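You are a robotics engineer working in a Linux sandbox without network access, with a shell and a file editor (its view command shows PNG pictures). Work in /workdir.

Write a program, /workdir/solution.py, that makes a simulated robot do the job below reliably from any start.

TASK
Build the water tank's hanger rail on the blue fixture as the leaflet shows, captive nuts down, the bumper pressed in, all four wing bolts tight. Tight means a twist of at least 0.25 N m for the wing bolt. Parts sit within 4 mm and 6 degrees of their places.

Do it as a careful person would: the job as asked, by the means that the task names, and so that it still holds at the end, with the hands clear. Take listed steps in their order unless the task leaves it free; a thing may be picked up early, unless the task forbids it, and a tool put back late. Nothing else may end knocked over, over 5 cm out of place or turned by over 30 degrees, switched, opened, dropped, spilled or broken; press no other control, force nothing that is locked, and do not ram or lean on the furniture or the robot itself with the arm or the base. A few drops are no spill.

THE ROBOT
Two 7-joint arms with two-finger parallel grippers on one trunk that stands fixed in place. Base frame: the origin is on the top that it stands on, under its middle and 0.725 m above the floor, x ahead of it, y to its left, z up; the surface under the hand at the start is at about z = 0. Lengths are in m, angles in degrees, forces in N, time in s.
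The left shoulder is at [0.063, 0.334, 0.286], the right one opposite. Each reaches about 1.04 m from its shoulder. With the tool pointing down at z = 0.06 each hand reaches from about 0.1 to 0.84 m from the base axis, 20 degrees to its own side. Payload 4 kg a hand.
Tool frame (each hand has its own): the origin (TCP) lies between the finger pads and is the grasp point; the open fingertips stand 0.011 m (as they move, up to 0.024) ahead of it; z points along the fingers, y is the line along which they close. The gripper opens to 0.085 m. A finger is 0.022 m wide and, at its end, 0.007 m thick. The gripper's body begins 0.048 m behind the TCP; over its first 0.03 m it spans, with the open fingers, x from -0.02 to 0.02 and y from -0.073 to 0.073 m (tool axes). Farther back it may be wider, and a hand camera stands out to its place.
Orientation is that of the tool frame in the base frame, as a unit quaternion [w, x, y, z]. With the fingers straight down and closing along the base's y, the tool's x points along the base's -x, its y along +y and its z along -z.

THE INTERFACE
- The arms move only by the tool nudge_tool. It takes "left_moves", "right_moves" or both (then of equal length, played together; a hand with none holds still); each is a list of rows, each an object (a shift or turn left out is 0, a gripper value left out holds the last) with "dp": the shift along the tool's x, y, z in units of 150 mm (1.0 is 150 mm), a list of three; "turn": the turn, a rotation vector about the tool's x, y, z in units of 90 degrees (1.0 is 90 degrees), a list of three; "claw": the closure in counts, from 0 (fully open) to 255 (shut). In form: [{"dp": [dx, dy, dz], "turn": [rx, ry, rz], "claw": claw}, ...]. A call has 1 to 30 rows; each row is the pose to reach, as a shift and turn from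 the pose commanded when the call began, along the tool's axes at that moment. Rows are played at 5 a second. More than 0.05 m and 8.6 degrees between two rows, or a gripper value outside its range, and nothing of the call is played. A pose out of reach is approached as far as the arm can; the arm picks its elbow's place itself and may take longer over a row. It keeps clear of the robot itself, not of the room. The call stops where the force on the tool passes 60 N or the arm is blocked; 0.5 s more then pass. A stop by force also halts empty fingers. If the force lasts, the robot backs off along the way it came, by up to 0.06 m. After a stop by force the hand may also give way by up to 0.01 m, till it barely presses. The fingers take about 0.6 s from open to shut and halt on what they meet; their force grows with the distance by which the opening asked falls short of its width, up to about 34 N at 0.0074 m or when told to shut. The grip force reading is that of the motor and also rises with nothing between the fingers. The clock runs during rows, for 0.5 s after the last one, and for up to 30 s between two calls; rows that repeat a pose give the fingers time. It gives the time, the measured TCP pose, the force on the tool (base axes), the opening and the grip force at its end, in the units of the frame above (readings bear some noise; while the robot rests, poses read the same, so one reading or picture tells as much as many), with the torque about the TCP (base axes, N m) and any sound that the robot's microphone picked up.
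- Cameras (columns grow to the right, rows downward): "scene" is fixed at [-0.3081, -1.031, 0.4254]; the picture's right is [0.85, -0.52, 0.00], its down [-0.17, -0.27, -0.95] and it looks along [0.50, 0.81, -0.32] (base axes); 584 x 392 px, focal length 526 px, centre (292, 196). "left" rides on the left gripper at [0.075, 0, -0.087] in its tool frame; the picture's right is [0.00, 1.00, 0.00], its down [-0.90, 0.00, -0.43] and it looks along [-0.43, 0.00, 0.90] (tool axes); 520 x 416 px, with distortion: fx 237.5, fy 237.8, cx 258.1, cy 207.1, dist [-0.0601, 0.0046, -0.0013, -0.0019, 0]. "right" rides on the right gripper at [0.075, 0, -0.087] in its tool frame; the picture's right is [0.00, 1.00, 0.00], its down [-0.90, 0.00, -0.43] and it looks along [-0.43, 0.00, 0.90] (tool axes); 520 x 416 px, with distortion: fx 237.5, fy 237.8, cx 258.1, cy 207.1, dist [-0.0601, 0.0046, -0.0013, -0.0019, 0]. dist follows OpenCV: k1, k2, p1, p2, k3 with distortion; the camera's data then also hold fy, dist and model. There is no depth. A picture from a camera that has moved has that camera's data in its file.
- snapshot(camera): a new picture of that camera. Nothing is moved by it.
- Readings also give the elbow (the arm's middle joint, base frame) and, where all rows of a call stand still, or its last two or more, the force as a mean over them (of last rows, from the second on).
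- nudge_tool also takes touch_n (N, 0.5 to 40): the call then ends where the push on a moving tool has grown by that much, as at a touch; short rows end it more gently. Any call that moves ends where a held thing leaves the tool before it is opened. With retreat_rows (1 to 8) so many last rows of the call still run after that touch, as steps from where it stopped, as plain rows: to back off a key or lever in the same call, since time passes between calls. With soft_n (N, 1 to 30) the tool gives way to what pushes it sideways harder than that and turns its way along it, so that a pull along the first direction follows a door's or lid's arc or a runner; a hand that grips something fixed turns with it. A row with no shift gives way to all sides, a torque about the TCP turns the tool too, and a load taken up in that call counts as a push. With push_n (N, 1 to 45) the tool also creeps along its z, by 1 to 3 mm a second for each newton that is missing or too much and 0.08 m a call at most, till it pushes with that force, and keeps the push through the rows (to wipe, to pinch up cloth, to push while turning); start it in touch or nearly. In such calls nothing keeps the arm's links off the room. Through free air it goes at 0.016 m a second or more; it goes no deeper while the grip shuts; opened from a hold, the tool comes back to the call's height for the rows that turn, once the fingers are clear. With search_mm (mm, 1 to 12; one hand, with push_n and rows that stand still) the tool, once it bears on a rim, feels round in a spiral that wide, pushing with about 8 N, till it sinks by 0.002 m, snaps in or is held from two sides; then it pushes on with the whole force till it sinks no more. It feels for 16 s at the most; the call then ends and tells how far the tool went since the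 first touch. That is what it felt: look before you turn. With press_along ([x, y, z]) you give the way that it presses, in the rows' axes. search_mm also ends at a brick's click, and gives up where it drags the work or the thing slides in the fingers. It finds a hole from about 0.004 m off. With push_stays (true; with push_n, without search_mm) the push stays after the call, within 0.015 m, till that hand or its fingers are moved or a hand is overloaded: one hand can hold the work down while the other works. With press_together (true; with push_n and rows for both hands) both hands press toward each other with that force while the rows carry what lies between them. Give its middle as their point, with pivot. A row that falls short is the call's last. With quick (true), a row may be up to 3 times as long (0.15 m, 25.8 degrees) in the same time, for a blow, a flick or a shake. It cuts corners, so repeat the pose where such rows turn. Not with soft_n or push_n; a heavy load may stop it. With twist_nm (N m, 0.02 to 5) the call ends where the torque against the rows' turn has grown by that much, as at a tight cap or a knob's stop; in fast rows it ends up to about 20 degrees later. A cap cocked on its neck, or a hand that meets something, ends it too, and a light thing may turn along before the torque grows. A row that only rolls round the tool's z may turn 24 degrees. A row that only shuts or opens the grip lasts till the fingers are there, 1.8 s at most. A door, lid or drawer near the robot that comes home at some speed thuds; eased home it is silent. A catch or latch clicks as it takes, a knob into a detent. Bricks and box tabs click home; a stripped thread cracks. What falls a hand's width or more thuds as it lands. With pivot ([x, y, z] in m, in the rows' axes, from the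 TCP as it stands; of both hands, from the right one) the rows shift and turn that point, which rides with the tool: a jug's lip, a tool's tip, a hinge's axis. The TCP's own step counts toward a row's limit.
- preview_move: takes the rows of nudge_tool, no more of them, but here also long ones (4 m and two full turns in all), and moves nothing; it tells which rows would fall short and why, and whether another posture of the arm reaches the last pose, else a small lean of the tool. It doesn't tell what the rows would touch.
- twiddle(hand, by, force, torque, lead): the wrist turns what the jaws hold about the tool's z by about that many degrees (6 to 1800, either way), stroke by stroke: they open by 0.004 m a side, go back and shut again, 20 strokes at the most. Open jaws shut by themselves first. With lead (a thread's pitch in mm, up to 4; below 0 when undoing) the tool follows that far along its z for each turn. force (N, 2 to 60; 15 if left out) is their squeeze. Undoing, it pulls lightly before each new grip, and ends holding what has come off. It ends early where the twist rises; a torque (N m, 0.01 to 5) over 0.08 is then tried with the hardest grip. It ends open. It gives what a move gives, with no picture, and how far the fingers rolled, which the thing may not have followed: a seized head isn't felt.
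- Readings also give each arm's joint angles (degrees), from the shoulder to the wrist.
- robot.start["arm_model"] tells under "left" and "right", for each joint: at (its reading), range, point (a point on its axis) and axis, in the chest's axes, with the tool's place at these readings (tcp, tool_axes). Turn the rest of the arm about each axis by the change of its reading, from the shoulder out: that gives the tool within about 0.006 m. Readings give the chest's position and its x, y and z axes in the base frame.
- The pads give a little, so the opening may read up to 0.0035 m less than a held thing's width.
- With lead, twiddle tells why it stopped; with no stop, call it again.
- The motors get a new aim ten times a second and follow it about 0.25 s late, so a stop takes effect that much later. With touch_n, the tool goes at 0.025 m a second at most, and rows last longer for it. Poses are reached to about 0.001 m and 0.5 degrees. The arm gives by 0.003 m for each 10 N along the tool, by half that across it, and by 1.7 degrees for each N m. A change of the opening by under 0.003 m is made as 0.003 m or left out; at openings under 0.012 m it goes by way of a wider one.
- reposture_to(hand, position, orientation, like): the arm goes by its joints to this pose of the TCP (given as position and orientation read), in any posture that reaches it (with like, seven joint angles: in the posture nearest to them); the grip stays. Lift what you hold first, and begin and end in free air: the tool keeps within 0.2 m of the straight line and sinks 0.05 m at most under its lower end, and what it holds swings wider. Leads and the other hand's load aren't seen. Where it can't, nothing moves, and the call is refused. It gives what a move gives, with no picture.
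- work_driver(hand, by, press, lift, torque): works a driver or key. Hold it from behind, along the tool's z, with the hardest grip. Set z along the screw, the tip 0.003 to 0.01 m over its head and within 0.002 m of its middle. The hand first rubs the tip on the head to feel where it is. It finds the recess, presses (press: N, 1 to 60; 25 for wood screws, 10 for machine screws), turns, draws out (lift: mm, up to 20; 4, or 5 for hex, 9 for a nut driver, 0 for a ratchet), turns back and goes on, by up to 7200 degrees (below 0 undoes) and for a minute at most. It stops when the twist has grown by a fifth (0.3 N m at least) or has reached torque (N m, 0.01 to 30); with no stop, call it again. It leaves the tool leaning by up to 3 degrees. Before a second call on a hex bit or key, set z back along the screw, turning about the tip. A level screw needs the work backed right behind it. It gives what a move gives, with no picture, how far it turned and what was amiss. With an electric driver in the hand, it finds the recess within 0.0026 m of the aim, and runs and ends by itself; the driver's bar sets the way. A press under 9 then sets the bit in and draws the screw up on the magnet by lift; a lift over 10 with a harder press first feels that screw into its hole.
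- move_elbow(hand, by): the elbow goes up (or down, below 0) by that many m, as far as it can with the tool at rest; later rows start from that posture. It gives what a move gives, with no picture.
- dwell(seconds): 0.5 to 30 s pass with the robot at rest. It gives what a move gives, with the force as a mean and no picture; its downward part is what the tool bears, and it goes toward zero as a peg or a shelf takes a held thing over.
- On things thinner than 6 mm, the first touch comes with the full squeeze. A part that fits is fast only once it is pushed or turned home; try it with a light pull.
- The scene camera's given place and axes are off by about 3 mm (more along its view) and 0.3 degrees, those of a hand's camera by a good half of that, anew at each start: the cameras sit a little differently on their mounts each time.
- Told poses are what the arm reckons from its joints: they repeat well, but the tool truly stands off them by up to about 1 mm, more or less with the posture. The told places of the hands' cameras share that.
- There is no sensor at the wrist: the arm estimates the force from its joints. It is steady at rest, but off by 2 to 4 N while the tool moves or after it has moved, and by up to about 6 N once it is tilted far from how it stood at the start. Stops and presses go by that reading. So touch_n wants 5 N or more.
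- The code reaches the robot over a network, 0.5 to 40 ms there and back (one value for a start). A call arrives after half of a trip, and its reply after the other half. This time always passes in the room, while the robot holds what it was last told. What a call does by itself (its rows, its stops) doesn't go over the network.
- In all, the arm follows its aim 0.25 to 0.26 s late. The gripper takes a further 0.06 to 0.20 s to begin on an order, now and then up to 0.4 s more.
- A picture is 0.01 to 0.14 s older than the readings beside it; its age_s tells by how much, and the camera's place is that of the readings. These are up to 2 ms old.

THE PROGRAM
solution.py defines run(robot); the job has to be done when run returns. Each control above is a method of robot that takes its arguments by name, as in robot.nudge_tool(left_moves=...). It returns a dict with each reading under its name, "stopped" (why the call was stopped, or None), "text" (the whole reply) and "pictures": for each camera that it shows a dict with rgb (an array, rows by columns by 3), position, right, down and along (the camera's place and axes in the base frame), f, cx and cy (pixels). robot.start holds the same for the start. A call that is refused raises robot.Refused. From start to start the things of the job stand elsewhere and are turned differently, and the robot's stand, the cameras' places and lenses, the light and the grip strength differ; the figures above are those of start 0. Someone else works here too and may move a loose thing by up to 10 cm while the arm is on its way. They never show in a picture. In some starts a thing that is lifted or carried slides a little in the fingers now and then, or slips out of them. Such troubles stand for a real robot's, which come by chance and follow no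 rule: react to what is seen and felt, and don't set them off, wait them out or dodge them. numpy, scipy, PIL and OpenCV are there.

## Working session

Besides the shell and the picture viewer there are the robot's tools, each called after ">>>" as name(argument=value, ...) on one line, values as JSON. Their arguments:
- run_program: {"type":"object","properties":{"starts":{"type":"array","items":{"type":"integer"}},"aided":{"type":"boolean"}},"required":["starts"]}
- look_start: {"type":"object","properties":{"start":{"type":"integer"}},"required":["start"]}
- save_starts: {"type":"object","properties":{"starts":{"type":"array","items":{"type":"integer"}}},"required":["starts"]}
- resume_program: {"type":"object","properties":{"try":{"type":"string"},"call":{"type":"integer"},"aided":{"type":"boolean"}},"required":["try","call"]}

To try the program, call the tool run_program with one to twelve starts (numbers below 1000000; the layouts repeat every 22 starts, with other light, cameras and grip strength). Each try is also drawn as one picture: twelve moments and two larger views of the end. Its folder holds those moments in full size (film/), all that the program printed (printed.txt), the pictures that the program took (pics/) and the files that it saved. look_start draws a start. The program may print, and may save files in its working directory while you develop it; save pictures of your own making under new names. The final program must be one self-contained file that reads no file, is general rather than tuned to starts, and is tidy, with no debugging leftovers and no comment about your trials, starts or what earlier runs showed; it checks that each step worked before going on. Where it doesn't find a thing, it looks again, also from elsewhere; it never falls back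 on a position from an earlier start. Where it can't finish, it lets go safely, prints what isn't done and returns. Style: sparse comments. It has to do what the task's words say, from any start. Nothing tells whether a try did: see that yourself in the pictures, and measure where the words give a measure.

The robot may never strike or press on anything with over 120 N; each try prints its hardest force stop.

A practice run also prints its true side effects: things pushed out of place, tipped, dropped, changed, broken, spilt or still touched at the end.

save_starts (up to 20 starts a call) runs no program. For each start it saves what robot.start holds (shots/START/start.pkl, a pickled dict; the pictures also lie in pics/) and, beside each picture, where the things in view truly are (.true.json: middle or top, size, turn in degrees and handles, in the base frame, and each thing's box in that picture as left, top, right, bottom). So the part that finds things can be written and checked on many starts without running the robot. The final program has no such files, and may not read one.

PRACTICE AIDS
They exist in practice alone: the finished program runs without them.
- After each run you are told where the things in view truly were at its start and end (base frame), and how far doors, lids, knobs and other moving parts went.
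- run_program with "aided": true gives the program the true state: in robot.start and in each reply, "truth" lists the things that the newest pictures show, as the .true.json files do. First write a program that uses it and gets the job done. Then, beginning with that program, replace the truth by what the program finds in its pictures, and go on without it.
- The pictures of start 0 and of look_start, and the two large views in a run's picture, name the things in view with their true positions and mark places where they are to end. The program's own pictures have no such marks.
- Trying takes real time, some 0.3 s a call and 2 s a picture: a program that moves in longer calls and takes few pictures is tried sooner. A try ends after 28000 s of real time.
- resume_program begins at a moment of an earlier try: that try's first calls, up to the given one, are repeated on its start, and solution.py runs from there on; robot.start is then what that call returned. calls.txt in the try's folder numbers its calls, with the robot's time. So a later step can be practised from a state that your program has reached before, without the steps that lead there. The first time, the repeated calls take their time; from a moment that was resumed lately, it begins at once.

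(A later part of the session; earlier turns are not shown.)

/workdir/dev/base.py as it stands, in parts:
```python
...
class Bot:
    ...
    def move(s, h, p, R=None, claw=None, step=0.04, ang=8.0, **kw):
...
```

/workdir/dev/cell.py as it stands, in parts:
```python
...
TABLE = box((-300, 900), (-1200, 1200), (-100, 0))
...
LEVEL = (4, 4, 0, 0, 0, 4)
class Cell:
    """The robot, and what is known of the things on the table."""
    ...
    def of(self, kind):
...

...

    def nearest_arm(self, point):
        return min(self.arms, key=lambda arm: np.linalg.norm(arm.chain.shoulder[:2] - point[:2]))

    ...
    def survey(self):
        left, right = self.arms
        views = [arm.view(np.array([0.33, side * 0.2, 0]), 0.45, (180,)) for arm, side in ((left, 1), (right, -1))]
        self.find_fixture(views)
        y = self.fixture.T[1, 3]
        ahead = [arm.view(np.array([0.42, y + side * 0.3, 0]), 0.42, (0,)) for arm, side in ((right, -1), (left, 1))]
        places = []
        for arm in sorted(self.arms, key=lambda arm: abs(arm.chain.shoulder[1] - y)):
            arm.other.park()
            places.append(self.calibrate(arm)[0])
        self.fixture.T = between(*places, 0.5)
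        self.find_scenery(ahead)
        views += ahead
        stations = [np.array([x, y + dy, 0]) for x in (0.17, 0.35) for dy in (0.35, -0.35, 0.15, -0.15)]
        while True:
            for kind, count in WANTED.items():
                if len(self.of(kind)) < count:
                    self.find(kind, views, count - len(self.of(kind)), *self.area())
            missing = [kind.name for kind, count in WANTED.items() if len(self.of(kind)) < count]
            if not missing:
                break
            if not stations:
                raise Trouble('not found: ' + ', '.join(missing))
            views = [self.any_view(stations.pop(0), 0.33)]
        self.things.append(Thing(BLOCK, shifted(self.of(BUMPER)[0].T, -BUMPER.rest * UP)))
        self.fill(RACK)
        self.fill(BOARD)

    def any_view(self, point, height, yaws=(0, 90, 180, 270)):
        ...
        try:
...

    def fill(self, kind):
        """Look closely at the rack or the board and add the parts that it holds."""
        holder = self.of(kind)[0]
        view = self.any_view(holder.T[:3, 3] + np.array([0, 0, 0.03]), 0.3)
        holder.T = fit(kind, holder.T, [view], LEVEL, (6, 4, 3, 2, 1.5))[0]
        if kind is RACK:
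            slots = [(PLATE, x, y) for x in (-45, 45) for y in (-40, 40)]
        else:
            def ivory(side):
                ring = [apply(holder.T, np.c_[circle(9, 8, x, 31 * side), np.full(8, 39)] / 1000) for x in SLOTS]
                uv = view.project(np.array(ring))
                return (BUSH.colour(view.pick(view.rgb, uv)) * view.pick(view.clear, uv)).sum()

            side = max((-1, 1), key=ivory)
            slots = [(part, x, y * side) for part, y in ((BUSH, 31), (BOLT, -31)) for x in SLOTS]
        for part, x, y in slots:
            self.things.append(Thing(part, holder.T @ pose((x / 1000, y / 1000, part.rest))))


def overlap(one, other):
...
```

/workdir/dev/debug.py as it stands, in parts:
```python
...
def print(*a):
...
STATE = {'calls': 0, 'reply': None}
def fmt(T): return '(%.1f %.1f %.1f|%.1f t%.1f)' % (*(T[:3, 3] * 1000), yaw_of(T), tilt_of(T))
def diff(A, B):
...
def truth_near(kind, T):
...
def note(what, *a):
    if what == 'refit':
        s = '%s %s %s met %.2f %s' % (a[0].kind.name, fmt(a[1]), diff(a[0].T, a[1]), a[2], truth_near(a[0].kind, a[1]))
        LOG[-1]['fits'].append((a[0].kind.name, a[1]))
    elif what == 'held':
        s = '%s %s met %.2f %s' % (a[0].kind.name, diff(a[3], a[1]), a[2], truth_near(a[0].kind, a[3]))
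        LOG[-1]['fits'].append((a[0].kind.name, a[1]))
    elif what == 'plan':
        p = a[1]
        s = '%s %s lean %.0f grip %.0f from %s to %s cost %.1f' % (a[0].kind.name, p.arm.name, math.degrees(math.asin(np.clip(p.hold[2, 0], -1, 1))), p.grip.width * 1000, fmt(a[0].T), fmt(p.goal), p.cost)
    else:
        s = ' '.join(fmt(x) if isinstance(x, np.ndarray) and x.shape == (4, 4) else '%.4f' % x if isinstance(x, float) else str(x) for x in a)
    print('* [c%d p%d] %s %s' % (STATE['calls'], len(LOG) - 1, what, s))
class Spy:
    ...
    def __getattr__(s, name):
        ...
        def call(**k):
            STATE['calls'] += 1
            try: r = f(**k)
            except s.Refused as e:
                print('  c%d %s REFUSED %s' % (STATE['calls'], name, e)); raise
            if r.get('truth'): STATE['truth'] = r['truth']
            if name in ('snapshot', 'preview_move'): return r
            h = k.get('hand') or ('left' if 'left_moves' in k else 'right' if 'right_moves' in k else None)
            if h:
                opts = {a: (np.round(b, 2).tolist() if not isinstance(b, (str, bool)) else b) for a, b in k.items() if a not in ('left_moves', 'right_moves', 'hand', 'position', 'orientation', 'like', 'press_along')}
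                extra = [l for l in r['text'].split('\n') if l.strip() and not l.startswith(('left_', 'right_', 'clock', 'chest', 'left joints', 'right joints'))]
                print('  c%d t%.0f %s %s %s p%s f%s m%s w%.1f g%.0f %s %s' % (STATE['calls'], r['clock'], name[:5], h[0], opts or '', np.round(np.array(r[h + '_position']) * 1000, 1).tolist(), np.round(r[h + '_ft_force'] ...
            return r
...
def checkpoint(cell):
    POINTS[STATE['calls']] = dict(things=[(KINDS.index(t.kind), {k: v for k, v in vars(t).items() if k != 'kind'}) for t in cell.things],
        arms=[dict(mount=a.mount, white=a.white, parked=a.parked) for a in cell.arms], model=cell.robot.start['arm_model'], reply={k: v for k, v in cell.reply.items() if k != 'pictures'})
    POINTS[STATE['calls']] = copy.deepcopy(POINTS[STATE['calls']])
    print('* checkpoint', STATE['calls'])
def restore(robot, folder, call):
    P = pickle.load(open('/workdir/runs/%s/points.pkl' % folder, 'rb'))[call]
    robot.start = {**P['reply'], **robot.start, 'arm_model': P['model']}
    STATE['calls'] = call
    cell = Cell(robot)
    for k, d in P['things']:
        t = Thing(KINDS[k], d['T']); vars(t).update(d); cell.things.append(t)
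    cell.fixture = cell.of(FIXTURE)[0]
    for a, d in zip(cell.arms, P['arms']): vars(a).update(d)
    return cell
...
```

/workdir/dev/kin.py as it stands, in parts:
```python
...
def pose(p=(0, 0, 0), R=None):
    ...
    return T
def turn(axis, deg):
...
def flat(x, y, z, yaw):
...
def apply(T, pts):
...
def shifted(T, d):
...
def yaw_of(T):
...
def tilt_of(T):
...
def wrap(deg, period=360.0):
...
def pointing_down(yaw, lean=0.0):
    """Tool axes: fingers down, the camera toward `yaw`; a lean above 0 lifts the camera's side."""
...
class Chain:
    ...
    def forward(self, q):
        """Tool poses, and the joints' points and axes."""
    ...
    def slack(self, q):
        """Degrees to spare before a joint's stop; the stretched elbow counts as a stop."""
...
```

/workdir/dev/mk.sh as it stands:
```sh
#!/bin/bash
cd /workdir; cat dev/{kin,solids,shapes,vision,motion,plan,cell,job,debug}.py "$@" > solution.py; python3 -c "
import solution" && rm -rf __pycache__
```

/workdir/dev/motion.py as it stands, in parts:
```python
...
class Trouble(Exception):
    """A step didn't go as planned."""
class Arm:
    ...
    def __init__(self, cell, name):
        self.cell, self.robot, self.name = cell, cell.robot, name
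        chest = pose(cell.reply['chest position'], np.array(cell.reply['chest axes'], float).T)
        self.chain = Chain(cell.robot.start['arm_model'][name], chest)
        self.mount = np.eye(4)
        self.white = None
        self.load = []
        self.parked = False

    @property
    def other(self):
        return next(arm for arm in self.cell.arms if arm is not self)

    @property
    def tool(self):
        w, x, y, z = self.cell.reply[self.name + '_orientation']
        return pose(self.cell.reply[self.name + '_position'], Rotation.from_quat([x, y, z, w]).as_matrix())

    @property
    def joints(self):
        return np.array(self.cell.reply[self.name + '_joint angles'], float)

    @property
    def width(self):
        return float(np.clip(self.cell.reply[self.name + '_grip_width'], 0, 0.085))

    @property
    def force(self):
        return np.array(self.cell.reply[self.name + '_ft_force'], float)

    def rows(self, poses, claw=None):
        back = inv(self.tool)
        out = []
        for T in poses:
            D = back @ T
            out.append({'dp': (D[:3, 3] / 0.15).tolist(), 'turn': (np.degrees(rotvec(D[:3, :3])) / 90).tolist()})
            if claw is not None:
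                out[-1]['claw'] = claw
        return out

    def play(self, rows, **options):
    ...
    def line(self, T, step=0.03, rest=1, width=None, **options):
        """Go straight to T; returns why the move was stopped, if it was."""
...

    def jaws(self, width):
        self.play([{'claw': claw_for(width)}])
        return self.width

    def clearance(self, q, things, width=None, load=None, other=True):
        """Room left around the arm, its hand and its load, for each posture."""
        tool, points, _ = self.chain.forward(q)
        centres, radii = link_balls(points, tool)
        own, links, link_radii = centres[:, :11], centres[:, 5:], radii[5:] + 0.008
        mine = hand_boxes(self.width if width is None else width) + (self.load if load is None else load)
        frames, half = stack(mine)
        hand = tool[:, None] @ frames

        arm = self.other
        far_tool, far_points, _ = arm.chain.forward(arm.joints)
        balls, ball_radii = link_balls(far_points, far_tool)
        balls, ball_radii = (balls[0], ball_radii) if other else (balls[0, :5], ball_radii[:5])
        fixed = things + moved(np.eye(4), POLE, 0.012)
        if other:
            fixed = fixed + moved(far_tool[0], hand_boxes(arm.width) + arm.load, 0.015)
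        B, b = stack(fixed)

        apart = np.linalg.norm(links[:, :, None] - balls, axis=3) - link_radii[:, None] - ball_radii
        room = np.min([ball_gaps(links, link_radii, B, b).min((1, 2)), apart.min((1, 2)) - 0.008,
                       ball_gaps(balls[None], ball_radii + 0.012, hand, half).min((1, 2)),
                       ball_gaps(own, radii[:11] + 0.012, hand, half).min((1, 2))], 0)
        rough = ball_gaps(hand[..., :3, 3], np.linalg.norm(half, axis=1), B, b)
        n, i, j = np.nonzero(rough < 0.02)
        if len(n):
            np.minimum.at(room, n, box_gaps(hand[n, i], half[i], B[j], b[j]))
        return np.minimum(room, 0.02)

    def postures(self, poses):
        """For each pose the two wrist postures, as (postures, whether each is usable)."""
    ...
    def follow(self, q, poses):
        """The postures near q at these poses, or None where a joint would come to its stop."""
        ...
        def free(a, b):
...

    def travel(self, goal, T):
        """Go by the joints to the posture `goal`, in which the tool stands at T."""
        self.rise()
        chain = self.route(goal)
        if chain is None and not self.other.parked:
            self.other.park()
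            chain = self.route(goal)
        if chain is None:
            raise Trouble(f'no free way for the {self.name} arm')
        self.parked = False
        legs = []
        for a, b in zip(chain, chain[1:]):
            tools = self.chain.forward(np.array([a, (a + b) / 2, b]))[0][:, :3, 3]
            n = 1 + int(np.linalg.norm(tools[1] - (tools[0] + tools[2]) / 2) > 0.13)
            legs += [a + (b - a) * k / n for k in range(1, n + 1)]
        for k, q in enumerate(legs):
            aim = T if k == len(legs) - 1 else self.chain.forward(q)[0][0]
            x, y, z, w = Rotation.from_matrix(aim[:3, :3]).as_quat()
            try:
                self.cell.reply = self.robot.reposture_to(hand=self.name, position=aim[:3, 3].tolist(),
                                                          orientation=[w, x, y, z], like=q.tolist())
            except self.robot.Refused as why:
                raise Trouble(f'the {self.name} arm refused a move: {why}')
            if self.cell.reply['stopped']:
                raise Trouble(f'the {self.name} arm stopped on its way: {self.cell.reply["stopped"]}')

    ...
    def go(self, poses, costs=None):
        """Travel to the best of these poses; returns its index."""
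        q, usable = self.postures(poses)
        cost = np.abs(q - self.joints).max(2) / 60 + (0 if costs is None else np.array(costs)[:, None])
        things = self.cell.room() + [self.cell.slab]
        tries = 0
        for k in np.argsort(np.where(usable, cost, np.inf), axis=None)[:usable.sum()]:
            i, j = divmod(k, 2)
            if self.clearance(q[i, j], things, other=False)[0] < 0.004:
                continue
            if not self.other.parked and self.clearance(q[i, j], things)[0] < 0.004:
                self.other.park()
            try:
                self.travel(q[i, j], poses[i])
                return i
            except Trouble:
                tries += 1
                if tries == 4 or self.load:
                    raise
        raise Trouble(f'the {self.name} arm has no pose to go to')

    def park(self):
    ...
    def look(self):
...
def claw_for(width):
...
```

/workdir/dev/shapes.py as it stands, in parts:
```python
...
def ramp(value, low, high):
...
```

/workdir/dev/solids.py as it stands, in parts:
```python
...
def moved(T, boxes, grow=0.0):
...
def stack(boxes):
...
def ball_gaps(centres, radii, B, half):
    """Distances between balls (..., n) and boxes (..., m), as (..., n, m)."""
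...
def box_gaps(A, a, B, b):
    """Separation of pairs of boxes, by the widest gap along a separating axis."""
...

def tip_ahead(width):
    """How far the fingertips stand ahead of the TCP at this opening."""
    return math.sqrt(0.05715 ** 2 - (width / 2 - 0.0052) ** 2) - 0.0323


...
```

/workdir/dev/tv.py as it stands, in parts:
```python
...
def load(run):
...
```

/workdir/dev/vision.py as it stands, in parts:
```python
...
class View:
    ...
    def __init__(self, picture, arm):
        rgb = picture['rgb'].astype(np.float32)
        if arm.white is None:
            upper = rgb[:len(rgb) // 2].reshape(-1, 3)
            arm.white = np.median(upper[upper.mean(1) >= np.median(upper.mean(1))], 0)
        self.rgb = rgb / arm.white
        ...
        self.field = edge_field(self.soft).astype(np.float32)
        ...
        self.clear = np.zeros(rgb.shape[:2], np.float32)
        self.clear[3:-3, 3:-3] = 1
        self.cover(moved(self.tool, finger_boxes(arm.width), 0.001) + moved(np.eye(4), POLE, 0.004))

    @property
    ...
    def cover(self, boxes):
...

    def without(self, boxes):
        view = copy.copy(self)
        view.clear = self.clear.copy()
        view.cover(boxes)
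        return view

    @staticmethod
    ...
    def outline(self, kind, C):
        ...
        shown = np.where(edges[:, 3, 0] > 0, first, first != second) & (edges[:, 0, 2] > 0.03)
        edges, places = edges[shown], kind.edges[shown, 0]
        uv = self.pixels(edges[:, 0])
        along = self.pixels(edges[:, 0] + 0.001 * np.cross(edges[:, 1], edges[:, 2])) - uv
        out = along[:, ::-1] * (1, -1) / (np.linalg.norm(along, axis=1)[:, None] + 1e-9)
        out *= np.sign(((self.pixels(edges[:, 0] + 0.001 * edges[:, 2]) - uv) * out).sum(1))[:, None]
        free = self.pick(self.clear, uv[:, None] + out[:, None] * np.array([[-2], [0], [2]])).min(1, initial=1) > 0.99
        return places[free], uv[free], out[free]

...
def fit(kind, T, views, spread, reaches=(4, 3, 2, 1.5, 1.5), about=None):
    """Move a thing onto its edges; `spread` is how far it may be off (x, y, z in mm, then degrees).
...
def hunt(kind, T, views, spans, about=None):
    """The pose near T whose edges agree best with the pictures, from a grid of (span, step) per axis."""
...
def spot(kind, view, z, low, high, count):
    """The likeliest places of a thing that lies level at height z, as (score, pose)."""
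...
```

View /workdir/runs/018_start10/pics/000_scene.png

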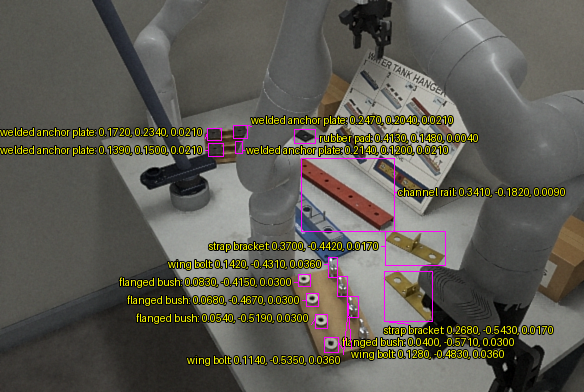

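```bash
cd /workdir; python3 - <<'E'
def sub(f,a,b):
    s=open(f).read(); assert a in s,(f,a); open(f,'w').write(s.replace(a,b))
sub('dev/motion.py','ball_gaps(own, radii[:11] + 0.012','ball_gaps(own, radii[:11] + 0.008')
sub('dev/solids.py','''def tip_ahead(''','''def crossings(eye, points, B, half):
    """Where the rays from the eye to points (at 1) enter and leave each box; they miss it where enter > leave."""
    start = np.einsum('ma,mab->mb', eye - B[:, :3, 3], B[:, :3, :3])
    ray = np.einsum('na,mab->nmb', points - eye, B[:, :3, :3]) + 1e-9
    near, far = (-half - start) / ray, (half - start) / ray
    return np.minimum(near, far).max(2), np.maximum(near, far).min(2)


def tip_ahead(''')
sub('dev/vision.py','''        self.clear[3:-3, 3:-3] = 1
''','''        self.clear[3:-3, 3:-3] = 1
        self.blocks = []
''')
sub('dev/vision.py','''    def without(self, boxes):
        view = copy.copy(self)
        view.clear = self.clear.copy()
        view.cover(boxes)
        return view
''','''    def among(self, boxes):
        """The same view, knowing that these boxes hide what lies in or behind them."""
        view = copy.copy(self)
        view.blocks = moved(inv(self.camera), boxes, -0.0012)
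        return view
''')
sub('dev/vision.py','''        edges, places = edges[shown], kind.edges[shown, 0]
''','''        edges, places = edges[shown], kind.edges[shown, 0]
        own = moved(C, kind.boxes, -0.0015)
        enter, leave = crossings(np.zeros(3), edges[:, 0], *stack(own + self.blocks))
        passed = np.where(np.arange(enter.shape[1]) < len(own), leave, enter)
        shown = ~((enter < leave) & (enter > 0) & (passed < 1)).any(1)
        edges, places = edges[shown], places[shown]
''')
E
cat > dev/plan.py <<'E'


# ---------------------------------------------------------------- planning

CLUTTER = 0.105
HOVER = 0.045
LEANS = (0, 12, -12, 22, -22, 30, -30, 37, -37, 44, -44, 52, -52, 60, -60)
ROUND = tuple(range(0, 360, 15))


class Thing:
    def __init__(self, kind, T):
        self.kind, self.T = kind, T
        self.seated = self.lost = False
        self.failed = []

    @property
    def boxes(self):
        return [] if self.lost else moved(self.T, self.kind.boxes)


class Grip:
    """A way to hold a part: across `width`, between two heights of it (mm), the camera toward a heading."""

    def __init__(self, width, low, high, headings=(0, 180), cost=0.0, along=0.0):
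        self.width, self.low, self.high, self.along = width / 1000, low / 1000, high / 1000, along / 1000
        self.headings, self.cost = headings, cost
        self.wide, self.loose = self.width + 0.016, max(0.014, self.width + 0.009)

    def tool(self, heading, lean):
        """The tool in the part's frame, with the pads' touch centred on the part."""
        R = pointing_down(heading, lean)
        x, z = np.meshgrid(np.linspace(-0.011, 0.011, 23), tip_ahead(self.width) - np.linspace(0, 0.037, 38))
        pad = np.c_[x.ravel(), np.zeros(x.size), z.ravel()] @ R.T
        lift = self.low - pad[:, 2].min()
        touch = pad[pad[:, 2] + lift <= self.high].mean(0)
        return pose((self.along - touch[0], -touch[1], lift), R)


GRIPS = {PLATE: [Grip(40, -5, 5), Grip(58, -2, 5, (90, 270), cost=3)],
         RAIL: [Grip(50, -12, 3, cost=abs(x) / 8, along=x) for x in (0, 20, -20)],
         BUMPER: [Grip(24, 1.5, 12, ROUND)],
         PAD: [Grip(40, 1.5, 8, cost=abs(x) / 8, along=x) for x in (0, 25, -25)],
         BRACKET: [Grip(4, 14, 34, (90, 270))],
         BUSH: [Grip(24, 1.5, 9, ROUND)],
         BOLT: [Grip(4.4, 14, 25)]}

Plan = collections.namedtuple('Plan', 'thing arm grip lean hold start goal end cost')


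def best_stance(arm, tools, width, obstacles, near, costs=0.0):
    """Of these tool poses the best one that the arm can come down to: (cost, index, posture above it)."""
    q, usable = arm.postures(tools)
    cost = (np.abs(q - near).max(2) / 150 + ramp(arm.chain.slack(q), 30, 6) + ramp(np.abs(q[..., 4]), 70, 125)
            + np.reshape(costs, (-1, 1)))
    if usable.any():
        usable[usable] = arm.clearance(q[usable], obstacles, width, [], False) >= 0
    for k in np.argsort(np.where(usable, cost, np.inf), axis=None)[:usable.sum()]:
        i, j = divmod(k, 2)
        path = arm.follow(q[i, j], [shifted(tools[i], z * UP) for z in (0.015, 0.04, 0.08, 0.12)])
        if path is not None and arm.clearance(path, obstacles, width, [], False).min() >= 0:
            return cost[i, j], i, path[-1]
    return None


def plan_moves(cell, thing, goals, source=None):
    """For each goal the easiest way to take a thing from `source` and set it down there, or None."""
    source = thing.T if source is None else source
    yaws = (0, 180) if thing.kind.period and thing.kind is not BOLT else ROUND
    obstacles = cell.obstacles(thing)
    best = [None] * len(goals)
    for lean, grip, arm in itertools.product(LEANS, GRIPS[thing.kind], cell.arms):
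        cost = grip.cost + (abs(lean) / 20) ** 2 + 4 * thing.failed.count((arm.name, lean))
        wanted = [k for k, plan in enumerate(best) if not plan or plan.cost > cost + 0.3]
        if not wanted:
            continue
        holds = [grip.tool(heading, lean) for heading in grip.headings]
        pick = best_stance(arm, [source @ G for G in holds], grip.wide, obstacles, arm.joints)
        for k in wanted if pick else ():
            hold, ways = holds[pick[1]], [goals[k] @ flat(0, 0, 0, yaw) for yaw in yaws]
            put = best_stance(arm, [S @ hold for S in ways], grip.loose, obstacles, pick[2])
            if put and (not best[k] or cost + pick[0] + put[0] < best[k].cost):
                best[k] = Plan(thing, arm, grip, lean, hold, pick[2], ways[put[1]], put[2], cost + pick[0] + put[0])
    return best


def plan_direct(cell, things, goals):
    """Match parts to places; of the moves that can be made, the hardest comes first."""
    plans = [plan_moves(cell, thing, goals) for thing in things]
    pairs = zip(*linear_sum_assignment([[plan.cost if plan else 100 for plan in row] for row in plans]))
    return max((plans[i][j] for i, j in pairs if plans[i][j]), key=lambda plan: plan.cost, default=None)


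def plan_relay(cell, thing, goals):
    """A move to a spare place, from where the part can be taken on to one of the goals."""
    plans = [plan for plan in plan_moves(cell, thing, cell.spare_places(thing)) if plan]
    for plan in sorted(plans, key=lambda plan: plan.cost)[:10]:
        if any(plan_moves(cell, thing, goals, plan.goal)):
            return plan
    return None


Draw = collections.namedtuple('Draw', 'thing arm width tool start shift')


def plan_draw(cell, thing, goals):
    """A push with the fingertips that slides a part over the table to where it can be gripped."""
    hx, hy, top = thing.kind.face
    obstacles = cell.obstacles(thing)
    for far, heading in itertools.product((0.03, 0.05, 0.08), (90, 270, 0, 180)):
        way = turn('z', yaw_of(thing.T) + heading)[:, 0]
        after = Thing(thing.kind, shifted(thing.T, (far + 0.01) * way))
        if not cell.free(after, thing) or not any(plan_moves(cell, thing, goals, shifted(thing.T, far * way))):
            continue
        depth, width = (hy, 0.06) if heading % 180 else (hx, 0.014)
        for lean, side, arm in itertools.product((0, 12, 22, 30), (0, 180), cell.arms):
            R = pointing_down(yaw_of(thing.T) + heading + side, lean if side else -lean)
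            tip = R @ (0, 0, tip_ahead(width)) + 0.011 * (way * math.cos(math.radians(lean))
                                                          - UP * math.sin(math.radians(lean)))
            back = depth + 4 + (top + 1000 * thing.kind.rest) * math.tan(math.radians(lean))
            tool = pose(thing.T[:3, 3] * (1, 1, 0) - back / 1000 * way + 0.0015 * UP - tip, R)
            shift = (far + 0.005) * way
            stance = best_stance(arm, [tool], width, obstacles, arm.joints)
            if stance and best_stance(arm, [shifted(tool, shift)], width, obstacles, stance[2]):
                return Draw(thing, arm, width, tool, stance[2], shift)
    return None


def plan_strokes(cell, bolt):
    """The arm, and the tool's first pose, for half turns of a bolt with the most room round them."""
    grip, obstacles = GRIPS[BOLT][0], cell.obstacles(bolt)
    best = None
    for arm, yaw in itertools.product(cell.arms, ROUND):
        tools = [flat(*bolt.T[:2, 3], 0.069, yaw - by) @ grip.tool(0, 0) for by in range(0, 181, 20)]
        q, usable = arm.postures(tools)
        for j in np.nonzero(usable.all(0))[0]:
            if np.abs(np.diff(q[:, j], axis=0)).max() < 40:
                room = arm.clearance(q[:, j], obstacles, SWEEP, [], False).min()
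                score = arm.chain.slack(q[:, j]).min() - 0.1 * np.abs(q[:, j, 6]).max()
                if room > 0 and (not best or score > best[0]):
                    best = score, arm, yaw
    return best and best[1:]


SWEEP = 0.048
E
python3 - <<'E'
def sub(f,a,b):
    s=open(f).read(); assert a in s,(f,a); open(f,'w').write(s.replace(a,b))
sub('/workdir/dev/cell.py','''    def nearest_arm(''','''    def free(self, thing, but=None, room=0.003):
        """Whether a thing would stand clear of all the others."""
        pairs = list(itertools.product(thing.boxes, [b for b in self.obstacles(but) if b is not TABLE]))
        return box_gaps(*stack([a for a, _ in pairs]), *stack([b for _, b in pairs])).min() > room

    def slots(self, kind):
        """Where parts of a kind are kept."""
        return [holder.T @ pose((x / 1000, y / 1000, kind.rest))
                for holder in self.things for part, x, y in holder.slots if part is kind]

    def spare_places(self, thing):
        """Where a part may be set down for a while: an empty slot, or for a flat part the bare table."""
        places = self.slots(thing.kind)
        if places:
            return [T for T in places if all(gap(T, other.T)[0] > 0.02 for other in self.of(thing.kind))]
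        y = self.fixture.T[1, 3]
        places = [flat(x, y + dy, thing.kind.rest, 90) for dy in (0, 0.15, -0.15, 0.3, -0.3) for x in (0.31, 0.35)]
        return [T for T in places if self.free(Thing(thing.kind, T), thing, 0.02)]

    def seen_by(self, view, thing):
        """The view, told what may hide this thing."""
        return view.among([b for other in self.things if other is not thing
                           and np.linalg.norm(other.T[:3, 3] - thing.T[:3, 3]) < 0.22 for b in other.boxes])

    def nearest_arm(''')
sub('/workdir/dev/cell.py','''        for part, x, y in slots:
            self.things.append(Thing(part, holder.T @ pose((x / 1000, y / 1000, part.rest))))
''','''        holder.slots = slots
        self.things += [Thing(part, T) for part in (PLATE, BUSH, BOLT) if not self.of(part) for T in self.slots(part)]
''')
sub('/workdir/dev/cell.py','''        self.things.append(Thing(BLOCK, shifted(self.of(BUMPER)[0].T, -BUMPER.rest * UP)))
''','''        self.things.append(Thing(BLOCK, shifted(self.of(BUMPER)[0].T, -BUMPER.rest * UP)))
        self.things[-1].slots = [(BUMPER, 0, 0)]
''')
sub('/workdir/dev/plan.py','''        self.failed = []
''','''        self.slots, self.failed = [], []
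''')
E
cat > dev/job.py <<'E'


# ---------------------------------------------------------------- handling

# The leaflet's steps: the kind, its places along the fixture, the height of its seat, and how far
# above the seat it first meets something (mm).
Step = collections.namedtuple('Step', 'kind places height entry')
STEPS = [Step(PLATE, NESTS, 41, 28), Step(RAIL, (0,), 46, 23), Step(BUMPER, (0,), 49, 6), Step(PAD, (-90, 90), 49, 20),
         Step(BRACKET, (-90, 90), 57, 12), Step(BUSH, NESTS, 61, 11), Step(BOLT, NESTS, 78, 28)]
WIDE_REACH = (6, 4, 3, 2, 1.5, 1.5)


def refit(cell, thing, view, spread=LEVEL):
    spread = spread if thing.kind.period else spread[:5] + (0,)
    T, met, shown = fit(thing.kind, thing.T, [cell.seen_by(view, thing)], spread, WIDE_REACH)
    note('refit', thing, T, met, shown)
    return T, met


def confirm(cell, thing, view, spread=LEVEL):
    """Correct where a part lies; raises Trouble if it isn't about where it was."""
    T, met = refit(cell, thing, view, spread)
    far, angle = gap(T, thing.T)
    if met < 0.55:
        thing.lost = True
        raise Trouble(f'a {thing.kind.name} is no longer where it was')
    thing.T = T
    if far > 0.006 or angle > 8:
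        raise Trouble(f'a {thing.kind.name} has shifted')


def seek(cell, thing):
    """Find a part that was moved or has slipped from the fingers."""
    kind, point = thing.kind, thing.T[:3, 3] * (1, 1, 0)
    for yaws in ((0, 90, 180, 270), (180,), (0,), (90,), (270,)):
        try:
            view = cell.any_view(point, 0.3, yaws)
        except Trouble:
            continue
        places = [T for T in cell.slots(kind) if all(t.lost or gap(T, t.T)[0] > 0.02 for t in cell.of(kind))]
        if not cell.slots(kind):
            places = [T for _, T in spot(kind, view, kind.rest, point[:2] - 0.16, point[:2] + 0.16, 4)]
        for T in places:
            guess = Thing(kind, T)
            guess.T, met = refit(cell, guess, view)
            if met > 0.7 and not any(overlap(guess, other) for other in cell.of(kind) if not other.lost):
                thing.T, thing.lost = guess.T, False
                return
    raise RuntimeError(f'a {kind.name} was not found again')


def take(cell, plan):
    """Grip a part and lift it a little; returns how it lies in the tool's frame."""
    thing, arm, grip = plan.thing, plan.arm, plan.grip
    arm.other.park()
    arm.jaws(grip.wide)
    arm.travel(plan.start)
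    arm.move(shifted(thing.T @ plan.hold, HOVER * UP))
    confirm(cell, thing, arm.look())
    aim = thing.T @ plan.hold
    arm.move(shifted(aim, 0.022 * UP), rest=0)
    arm.move(aim, step=0.004, touch_n=10)
    confirm(cell, thing, arm.look(), (1.5, 1.5, 0, 0, 0, 1.5))
    if abs(arm.jaws(0) - grip.width + 0.001) > 0.003:
        arm.jaws(grip.wide)
        raise Trouble(f'the fingers missed a {thing.kind.name}')
    carried = inv(plan.hold)
    carried[[0, 2], 3] = (inv(arm.tool) @ thing.T)[[0, 2], 3]
    arm.hold(thing, carried, grip.width)
    in_hand(cell, arm, carried)
    arm.move(shifted(arm.tool, HOVER * UP), step=0.015)
    return carried


def in_hand(cell, arm, carried):
    thing, view = arm.held, arm.look()
    T, met, shown = fit(thing.kind, view.tool @ carried, [cell.seen_by(view, thing)], (2, 0.5, 2, 0, 3, 0), WIDE_REACH,
                        view.tool @ pose(carried[:3, 3]))
    note('held', thing, T, met, view.tool @ carried)
    return inv(view.tool) @ T


def lower(arm, aim, entry, firm):
    """Set the held part down at the tool pose `aim`; returns by how much it stays above it."""
    arm.move(shifted(aim, (entry + 0.003) * UP))
    arm.line(shifted(aim, -0.004 * UP), step=0.002, touch_n=8)
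    note('short', arm.tool[2, 3] - aim[2, 3])
    if firm or arm.tool[2, 3] - aim[2, 3] > 0.002:
        down = (arm.tool[:3, :3].T @ -UP).tolist()
        arm.play([{}] * 3, push_n=firm or 12, search_mm=4, press_along=down)
        note('searched', arm.tool[2, 3] - aim[2, 3])
    return arm.tool[2, 3] - aim[2, 3]


def put(cell, plan, carried, entry):
    thing, arm = plan.thing, plan.arm
    arm.travel(plan.end)
    aim = plan.goal @ inv(carried)
    for attempt in range(3):
        arm.move(shifted(aim, max(HOVER, entry + 0.02) * UP))
        in_hand(cell, arm, carried)
        if lower(arm, aim, entry, 45 if thing.kind is BUMPER else 0) < 0.002:
            break
    else:
        raise RuntimeError(f'a {thing.kind.name} does not go home')
    arm.release(plan.grip.loose)
    thing.T = plan.goal
    arm.move(shifted(arm.tool, HOVER * UP), step=0.015)
    refit(cell, thing, arm.look(), (2, 2, 2, 2, 2, 2))


def draw_clear(cell, draw):
    thing, arm = draw.thing, draw.arm
    arm.other.park()
    arm.jaws(draw.width)
    arm.travel(draw.start)
    arm.move(shifted(draw.tool, HOVER * UP))
    was = thing.T
    confirm(cell, thing, arm.look())
    aim = shifted(draw.tool, thing.T[:3, 3] - was[:3, 3])
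    arm.move(shifted(aim, 0.022 * UP), rest=0)
    arm.move(aim, step=0.004, touch_n=10)
    arm.line(shifted(aim, draw.shift), step=0.004, touch_n=15)
    way = draw.shift / np.linalg.norm(draw.shift)
    thing.T = shifted(thing.T, way * max(0, (arm.tool - aim)[:3, 3] @ way - 0.004))
    arm.move(shifted(arm.tool, 0.08 * UP - 0.01 * way), step=0.015)
    view = arm.look()
    thing.T = hunt(thing.kind, thing.T, [view], [(12, 2), (12, 2), (0, 0), (0, 0), (0, 0), (24, 3)])
    confirm(cell, thing, view)


def advance(cell, step, goals):
    """Make one move toward filling these places."""
    loose = [thing for thing in cell.of(step.kind) if not thing.seated]
    for thing in loose:
        if thing.lost:
            seek(cell, thing)
    plan = direct = plan_direct(cell, loose, goals)
    for thing in loose:
        plan = plan or plan_relay(cell, thing, goals)
    if plan:
        note('plan' if direct else 'relay', plan.thing, plan)
        try:
            put(cell, plan, take(cell, plan), step.entry / 1000)
        except Trouble:
            plan.thing.failed.append((plan.arm.name, plan.lean))
            raise
        plan.thing.seated = plan is direct
        return
    for thing in loose:
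        draw = not cell.slots(step.kind) and plan_draw(cell, thing, goals)
        if draw:
            note('draw', thing.kind.name, thing.T, draw.arm.name, draw.tool, np.round(draw.shift, 3))
            return draw_clear(cell, draw)
    raise RuntimeError(f'no way to handle a {step.kind.name}')


def assemble(cell, step):
    seats = [cell.fixture.T @ pose((x / 1000, 0, step.height / 1000)) for x in step.places]
    for _ in range(3 * len(seats) + 6):
        goals = [T for T in seats if not any(t.seated and gap(t.T, T)[0] < 0.01 for t in cell.of(step.kind))]
        if not goals:
            return
        checkpoint(cell)
        try:
            advance(cell, step, goals)
        except Trouble as why:
            note('TROUBLE', why)
            if any(arm.held for arm in cell.arms):
                raise RuntimeError('trouble while holding')
    raise RuntimeError(f'a {step.kind.name} would not go into its place')


def tighten(cell, bolt):
    """Run a wing bolt down by half turns till it resists."""
    arm, first = plan_strokes(cell, bolt)
    grip = GRIPS[BOLT][0]

    def tool(yaw, z):
        return flat(*bolt.T[:2, 3], z, yaw) @ grip.tool(0, 0)

    def wings():
        return first - (first - yaw_of(bolt.T)) % 180

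    arm.other.park()
    arm.jaws(grip.wide)
    above = shifted(tool(wings(), bolt.T[2, 3]), 0.1 * UP)
    arm.go([above])
    arm.move(shifted(above, (HOVER - 0.1) * UP))
    view = arm.look()
    bolt.T = hunt(BOLT, bolt.T, [cell.seen_by(view, bolt)], [(2, 1), (2, 1), (0, 0), (0, 0), (0, 0), (90, 6)])
    bolt.T = refit(cell, bolt, view, (1, 1, 0, 0, 0, 5))[0]
    yaw, z = yaw_of(above) + wrap(wings() - yaw_of(above), 180), bolt.T[2, 3]
    yaw = first - 90 + wrap(yaw - first + 90)
    arm.move(shifted(tool(yaw, z), 0.022 * UP))
    arm.move(tool(yaw, z), step=0.004, touch_n=10)
    arm.jaws(0)
    lift = arm.tool[2, 3] - z
    for stroke in range(20):
        turns = np.linspace(yaw, first - 180, 10)[1:]
        stopped = arm.play(arm.rows([tool(a, z) for a in (*turns, turns[-1])]), twist_nm=0.4, push_n=4)
        z = arm.tool[2, 3] - lift
        if stopped:
            arm.play([{'turn': [0, 0, 5 / 90]}] * 3)
            note('twist', arm.torque[2], z, stroke)
            if arm.torque[2] > 0.5:
                break
        yaw = first - 90 + wrap(yaw_of(arm.tool) - first + 90)
        if yaw < first - 170:
            turns = np.linspace(yaw, first, 10)
            arm.play([{'claw': claw_for(SWEEP)}] + arm.rows([tool(a, z) for a in (*turns, first, first)]))
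            arm.jaws(0)
            yaw = first
    arm.jaws(grip.wide)
    bolt.T = flat(*bolt.T[:2, 3], z, yaw_of(arm.tool))
    arm.move(shifted(arm.tool, HOVER * UP), step=0.015)
    refit(cell, bolt, arm.look(), (1, 1, 3, 0, 0, 5))
    bolt.tight = True


def build(cell):
    for step in STEPS:
        assemble(cell, step)
    for bolt in sorted(cell.of(BOLT), key=lambda bolt: abs(bolt.T[1, 3] - cell.fixture.T[1, 3])):
        if not bolt.tight:
            checkpoint(cell)
            tighten(cell, bolt)
    for arm in cell.arms:
        arm.park()


def run(robot):
    cell = Cell(robot)
    cell.survey()
    build(cell)
E
python3 - <<'E'
def sub(f,a,b):
    s=open(f).read(); assert a in s,(f,a); open(f,'w').write(s.replace(a,b))
m='/workdir/dev/motion.py'
sub('/workdir/dev/plan.py','self.seated = self.lost = False','self.seated = self.tight = self.lost = False')
sub(m,'''        self.load = []
        self.parked = False
''','''        self.held, self.load, self.span = None, [], 0.0
        self.parked = False
''')
sub(m,'''    def rows(self, poses, claw=None):''','''    @property
    def torque(self):
        return np.array(self.cell.reply[self.name + '_torque'], float)

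    def hold(self, thing, carried, span):
        self.held, self.load, self.span = thing, moved(carried, thing.kind.boxes, 0.003), span

    def release(self, width):
        self.held, self.load = None, []
        self.jaws(width)

    def read(self, reply):
        """Take in a reply; raises Trouble if the fingers have lost what they held."""
        self.cell.reply, self.parked = reply, False
        if self.held and self.width < max(0.0015, self.span - 0.006):
            thing, self.held, self.load = self.held, None, []
            thing.lost = True
            note('SLIPPED', thing.kind.name, self.tool)
            raise Trouble(f'a {thing.kind.name} slipped from the fingers')
        return reply['stopped']

    def rows(self, poses, claw=None):''')
sub(m,'''        self.parked = False
        self.cell.reply = self.robot.nudge_tool(**{self.name + '_moves': rows}, **options)
        return self.cell.reply['stopped']
''','''        return self.read(self.robot.nudge_tool(**{self.name + '_moves': rows}, **options))
''')
sub(m,'''    def jaws(self, width):''','''    def move(self, T, **options):
        """Go straight to T; raises Trouble if the tool doesn't get there."""
        stopped = self.line(T, **options)
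        if gap(self.tool, T)[0] > (0.003 if stopped else 0.006):
            raise Trouble(f'the {self.name} hand fell short: {stopped}')

    def jaws(self, width):''')
sub(m,'''    def travel(self, goal, T):
        """Go by the joints to the posture `goal`, in which the tool stands at T."""''','''    def travel(self, goal):
        """Go by the joints to the posture `goal`."""''')
sub(m,'''        self.parked = False
        legs = []''','''        legs = []''')
sub(m,'''        for k, q in enumerate(legs):
            aim = T if k == len(legs) - 1 else self.chain.forward(q)[0][0]
''','''        for q in legs:
            aim = self.chain.forward(q)[0][0]
''')
sub(m,'''                self.cell.reply = self.robot.reposture_to(hand=self.name, position=aim[:3, 3].tolist(),
                                                          orientation=[w, x, y, z], like=q.tolist())
''','''                stopped = self.read(self.robot.reposture_to(hand=self.name, position=aim[:3, 3].tolist(),
                                                            orientation=[w, x, y, z], like=q.tolist()))
''')
sub(m,'''            if self.cell.reply['stopped']:
                raise Trouble(f'the {self.name} arm stopped on its way: {self.cell.reply["stopped"]}')''','''            if stopped:
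                raise Trouble(f'the {self.name} arm stopped on its way: {stopped}')''')
sub(m,'self.travel(q[i, j], poses[i])','self.travel(q[i, j])')
d='/workdir/dev/debug.py'
sub(d,"s = '%s %s %s met %.2f %s' % (a[0].kind.name, fmt(a[1]), diff(a[0].T, a[1]), a[2], truth_near(a[0].kind, a[1]))","s = '%s %s %s met %.2f n%d %s' % (a[0].kind.name, fmt(a[1]), diff(a[0].T, a[1]), a[2], a[3], truth_near(a[0].kind, a[1]))")
sub(d,"elif what == 'plan':","elif what in ('plan', 'relay'):")
sub(d,"if k != 'kind'}) for t in cell.things]","if k not in ('kind', 'slots')}, [(KINDS.index(p), x, y) for p, x, y in t.slots]) for t in cell.things]")
sub(d,"""    for k, d in P['things']:
        t = Thing(KINDS[k], d['T']); vars(t).update(d); cell.things.append(t)""","""    for k, d, slots in P['things']:
        t = Thing(KINDS[k], d['T']); vars(t).update(d); cell.things.append(t); t.slots = [(KINDS[p], x, y) for p, x, y in slots]""")
sub(d,"'STOP ' + r['stopped'] if r['stopped'] else '', '|'.join(extra)[:400]))","'STOP ' + r['stopped'].split('; the commanded')[0] if r['stopped'] else '', '|'.join(l for l in extra if not l.startswith(('stopped in', 'stops so')))[:300]))")
sub(d,"            if r.get('truth'): STATE['truth'] = r['truth']","            if r.get('truth'): STATE['truth'] = r['truth']\n            if 'heard' in r and 'keys' not in STATE: STATE['keys'] = 1; print('  heard key', repr(r['heard']))")
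E
grep -n "without" dev/*.py; dev/mk.sh
cat > dev/tp.py <<'E'
import pickle, json, sys, time, os
os.environ['OMP_NUM_THREADS']='1'
exec(''.join(open(f'/workdir/dev/{n}.py').read() for n in ('kin','solids','shapes','vision','motion','plan','cell','job')))
class R: pass
def fake(n):
    r=R(); r.start=pickle.load(open(f'/workdir/shots/{n}/start.pkl','rb'))
    s=Cell(r)
    th={}
    for c in ['scene','right','left']:
        for t in json.load(open(f'/workdir/shots/{n}/pics/000_{c}.true.json'))['things']: th[(t['name'],tuple(t['centre']))]=t
    th=list(th.values())
    y=0.215 if [t for t in th if 'rail' in t['name']][0]['centre'][1]>0 else -0.185
    s.fixture=Thing(FIXTURE,flat(0.21,y,0,90))
    s.things=[s.fixture,Thing(CARTONS[0],flat(0.566,y-0.423,0,-85)),Thing(CARTONS[1],flat(0.565,y+0.41,0,-92)),Thing(LEAFLET,flat(0.46,y-0.03,0,-90))]
    for kind in (PLATE,RAIL,BUMPER,PAD,BRACKET,BUSH,BOLT):
        for t in th:
            if kind.name in t['name']: s.things.append(Thing(kind,flat(*t['centre'][:2],kind.rest,t['yaw'])))
    b=[t.T for t in s.things if t.kind is BUSH]
    if len(b)==4:
        s.things.append(Thing(BOARD,flat(*np.mean(b,0)[:2,3],0,yaw_of(b[0]))@pose((0,0.031,0))))
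        s.things[-1].slots=[(part, x, y) for part, y in ((BUSH, -31), (BOLT, 31)) for x in SLOTS]
    b=[t.T for t in s.things if t.kind is PLATE]
    if len(b)>=3:
        loc=np.array([apply(inv(b[0]),T[:3,3]) for T in b]); c=(loc.max(0)+loc.min(0))/2
        s.things.append(Thing(RACK,b[0]@pose(c-[0,0,0.025])))
        s.things[-1].slots=[(PLATE, x, y) for x in (-45, 45) for y in (-40, 40)]
    return s
def one(n):
    c=fake(n) if isinstance(n,int) else real(n); t0=time.time(); o='%s %s'%(n,'A' if c.fixture.T[1,3]<0 else 'B')
    for st in STEPS:
        kind=st.kind; o+=' '+kind.name.split()[-1][:3]+':'
        goals=[c.fixture.T@pose((x/1000,0,st.height/1000)) for x in st.places]
        while goals and [t for t in c.of(kind) if not t.seated]:
            loose=[t for t in c.of(kind) if not t.seated]
            p=d=plan_direct(c,loose,goals)
            for t in loose: p=p or plan_relay(c,t,goals)
            if p:
                o+='%s%s%d%s,'%('' if d else 'RELAY',p.arm.name[0],p.lean,'' if p.grip is GRIPS[kind][0] else '@%d'%(p.grip.along*1000 or p.grip.width*1000))
                p.thing.T=p.goal; p.thing.seated=p is d
                if d: goals=[g for g in goals if gap(g,p.goal)[0]>0.01]
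                continue
            for t in loose: p=p or (not c.slots(kind) and plan_draw(c,t,goals))
            if p:
                o+='DRAW%s%d/%d,'%(p.arm.name[0],180-tilt_of(p.tool),np.linalg.norm(p.shift)*1000); p.thing.T=shifted(p.thing.T,p.shift*0.87); continue
            o+='FAIL,'; break
    o+=' tight:'+','.join((lambda p:'%s%d'%(p[0].name[0],p[1]) if p else 'FAIL')(plan_strokes(c,b)) for b in c.of(BOLT) if b.seated)
    return o+' %.0fs'%(time.time()-t0)
def real(run):
    import glob
    P=pickle.load(open(glob.glob(f'/workdir/runs/{run}/points.pkl')[0],'rb')); P=P[min(P)]
    KINDS = [FIXTURE, RACK, BOARD, BLOCK, *CARTONS, LEAFLET, PLATE, RAIL, BUMPER, PAD, BRACKET, BUSH, BOLT]
    r=R(); r.start={**P['reply'],'arm_model':P['model']}; cell=Cell(r)
    for k, d, slots in P['things']:
        t = Thing(KINDS[k], d['T']); vars(t).update(d); cell.things.append(t); t.slots = [(KINDS[p], x, y) for p, x, y in slots]
    cell.fixture=cell.of(FIXTURE)[0]
    return cell
if __name__=='__main__':
    from multiprocessing import Pool
    for o in Pool().imap(one,[int(a) if a.isdigit() else a for a in sys.argv[1:]]): print(o,flush=True)
E
python3 dev/tp.py $(seq 0 21)
```

```text
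0 A pla:r-12,l-12,r0, rai:l0, bum: pad:l0,l0, bra:r-22,r0, bus:r-30,r-22,r-12,r-12, bol:r-22,l22,r-12,r0, tight:l75,l15,l15,l15 7s
1 B pla:l-30,l-12,l0, rai:r0, bum: pad:l-30@-25,l-12, bra:r0,r0, bus:l-12,r12,r0,l0, bol:r-12,l-12,r0,l0, tight:r90,r165,r120,r165 8s
2 B pla:l-37,l-30,l-12,l-12, rai:r0, bum: pad:r30,l0, bra:r0,r0, bus:r12,l-12,r0,l0, bol:l0,r0,r0, tight:r90,r165,r165 8s
3 A pla:l-22,l0,l-12,r0, rai:l0, bum: pad:l-22@25,l0, bra:r-22,r0, bus:r-30,r-22,r-12,r-12, bol:r-22,r-12,r-12, tight:l75,l15,l15 6s
4 B pla:l-37,l-30,l-12,l0, rai:r0, bum: pad:l-37,l12, bra:r-12,r0, bus:r12,l-12,r0,l0, bol:r0,r0,l0, tight:r90,r165,r165 8s
5 A pla:l-22,l0,l0,r0, rai:l0, bum: pad:l0,FAIL, bra:r0,RELAYr0,r-22, bus:r-30,r-22,r-12,r0, bol:r-22,r-12,r-12, tight:l75,l15,l15 9s
6 B pla:l-12, rai:r0, bum:r0, pad:l-37,l0, bra:r-12,r0, bus:r12,l-12,r0,l0, bol:r-12,r0,r0,l0, tight:r90,r165,r120,r165 7s
7 B pla:l-37,l-30,l-12,l-12, rai:r0, bum: pad:l-37,l-12, bra:r0,r0, bus:l-12,r12,r0,l0, bol:l-12,r0,l0, tight:r90,r165,r165 9s
8 A pla:r-12,l-12,l0,r0, rai:l0, bum: pad:l-12,l0, bra:r-22,r0, bus:r-30,r-22,r-12,r-12, bol:r-22,r-12,r-12, tight:l75,l15,l15 6s
9 B pla:l-37,l-30,l-12,l0, rai:r0, bum: pad:r44,l0, bra:r-12,r0, bus:r12,l-12,r12,l0, bol:r-12,r0,r0, tight:r90,r165,r165 9s
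10 A pla:r12,l-12,l0,r0, rai:l0, bum: pad:l12,l0, bra:r-22,r0, bus:r-37,r-22,r-12,r-12, bol:r-30,r-22,r-12, tight:l75,l15,l15 6s
11 A pla:l-12,r0,l0,l-12, rai:l0, bum: pad:l0,FAIL, bra:r-22,r0, bus:r-22,l22,r-12,r-12, bol:r-22,r-12,r-12, tight:l75,l15,l15 9s
12 B pla:l-37,l-30,l-12,l0, rai:r0, bum: pad:l-37,l-12, bra:r0,r0, bus:r12,l0,r12,r0, bol:l0,r0,r0, tight:r165,r105,r165 8s
13 A pla:l-22,l-12,r0,l0, rai:l0, bum: pad:l0,l0, bra:r-22,r0, bus:r-30,r-22,r-12,r0, bol:r-30,r-22,r-12, tight:l75,l15,l15 5s
14 B pla:l-30,l-12,l0, rai:r0, bum: pad:l0,FAIL, bra:r0,r0, bus:r12,l-12,r0,l0, bol:r-12,l0,r0,r0, tight:r90,r165,r120,r165 11s
15 A pla:r30,l-22,l-12, rai:l0, bum: pad:l0,l0, bra:r-22,r0, bus:r-30,r-22,r-12,r0, bol:r-30,r-22,r-12,r0, tight:l75,l15,l15,l15 6s
16 B pla:l-37,l-30,l-12,l0, rai:r0, bum: pad:r37,l-12, bra:r0,r0, bus:l-12,r12,r12,l0, bol:l0,r0,r0, tight:r165,r90,r165 8s
17 A pla:l-12,r-12,r0,l-12, rai:l0, bum: pad:l0,l0, bra:r-22,r0, bus:r-30,r-22,r-12,r0, bol:r-22,r-12,r-12, tight:l75,l15,l15 6s
18 B pla:l-37,l-30,l-12,l-12, rai:r0, bum: pad:l-37,l-12, bra:r0,r0, bus:r12,l-12,l0,r0, bol:r-12,l0,r0, tight:r105,r165,r165 8s
19 A pla:l-12,r0,l0,RELAYr0@58,l0, rai:l0, bum: pad:l-30,l0, bra:r-22,r0, bus:r-30,r-22,r-12,r0, bol:r-22,r-12,r-12, tight:l75,l15,l15 7s
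20 A pla:l-22,l-12,r0,l0, rai:l0, bum: pad:l60@25,l0, bra:r-22,r0, bus:r-22,r-22,r-12,r0, bol:r-22,r-12,r0, tight:l75,l15,l15 6s
21 B pla:l-37,l-30,l-12,l0, rai:r0, bum: pad:l-37,l0, bra:r-12,r0, bus:r12,l-12,r12,l0, bol:l0,r-12,r0, tight:r90,r165,r165 8s
```

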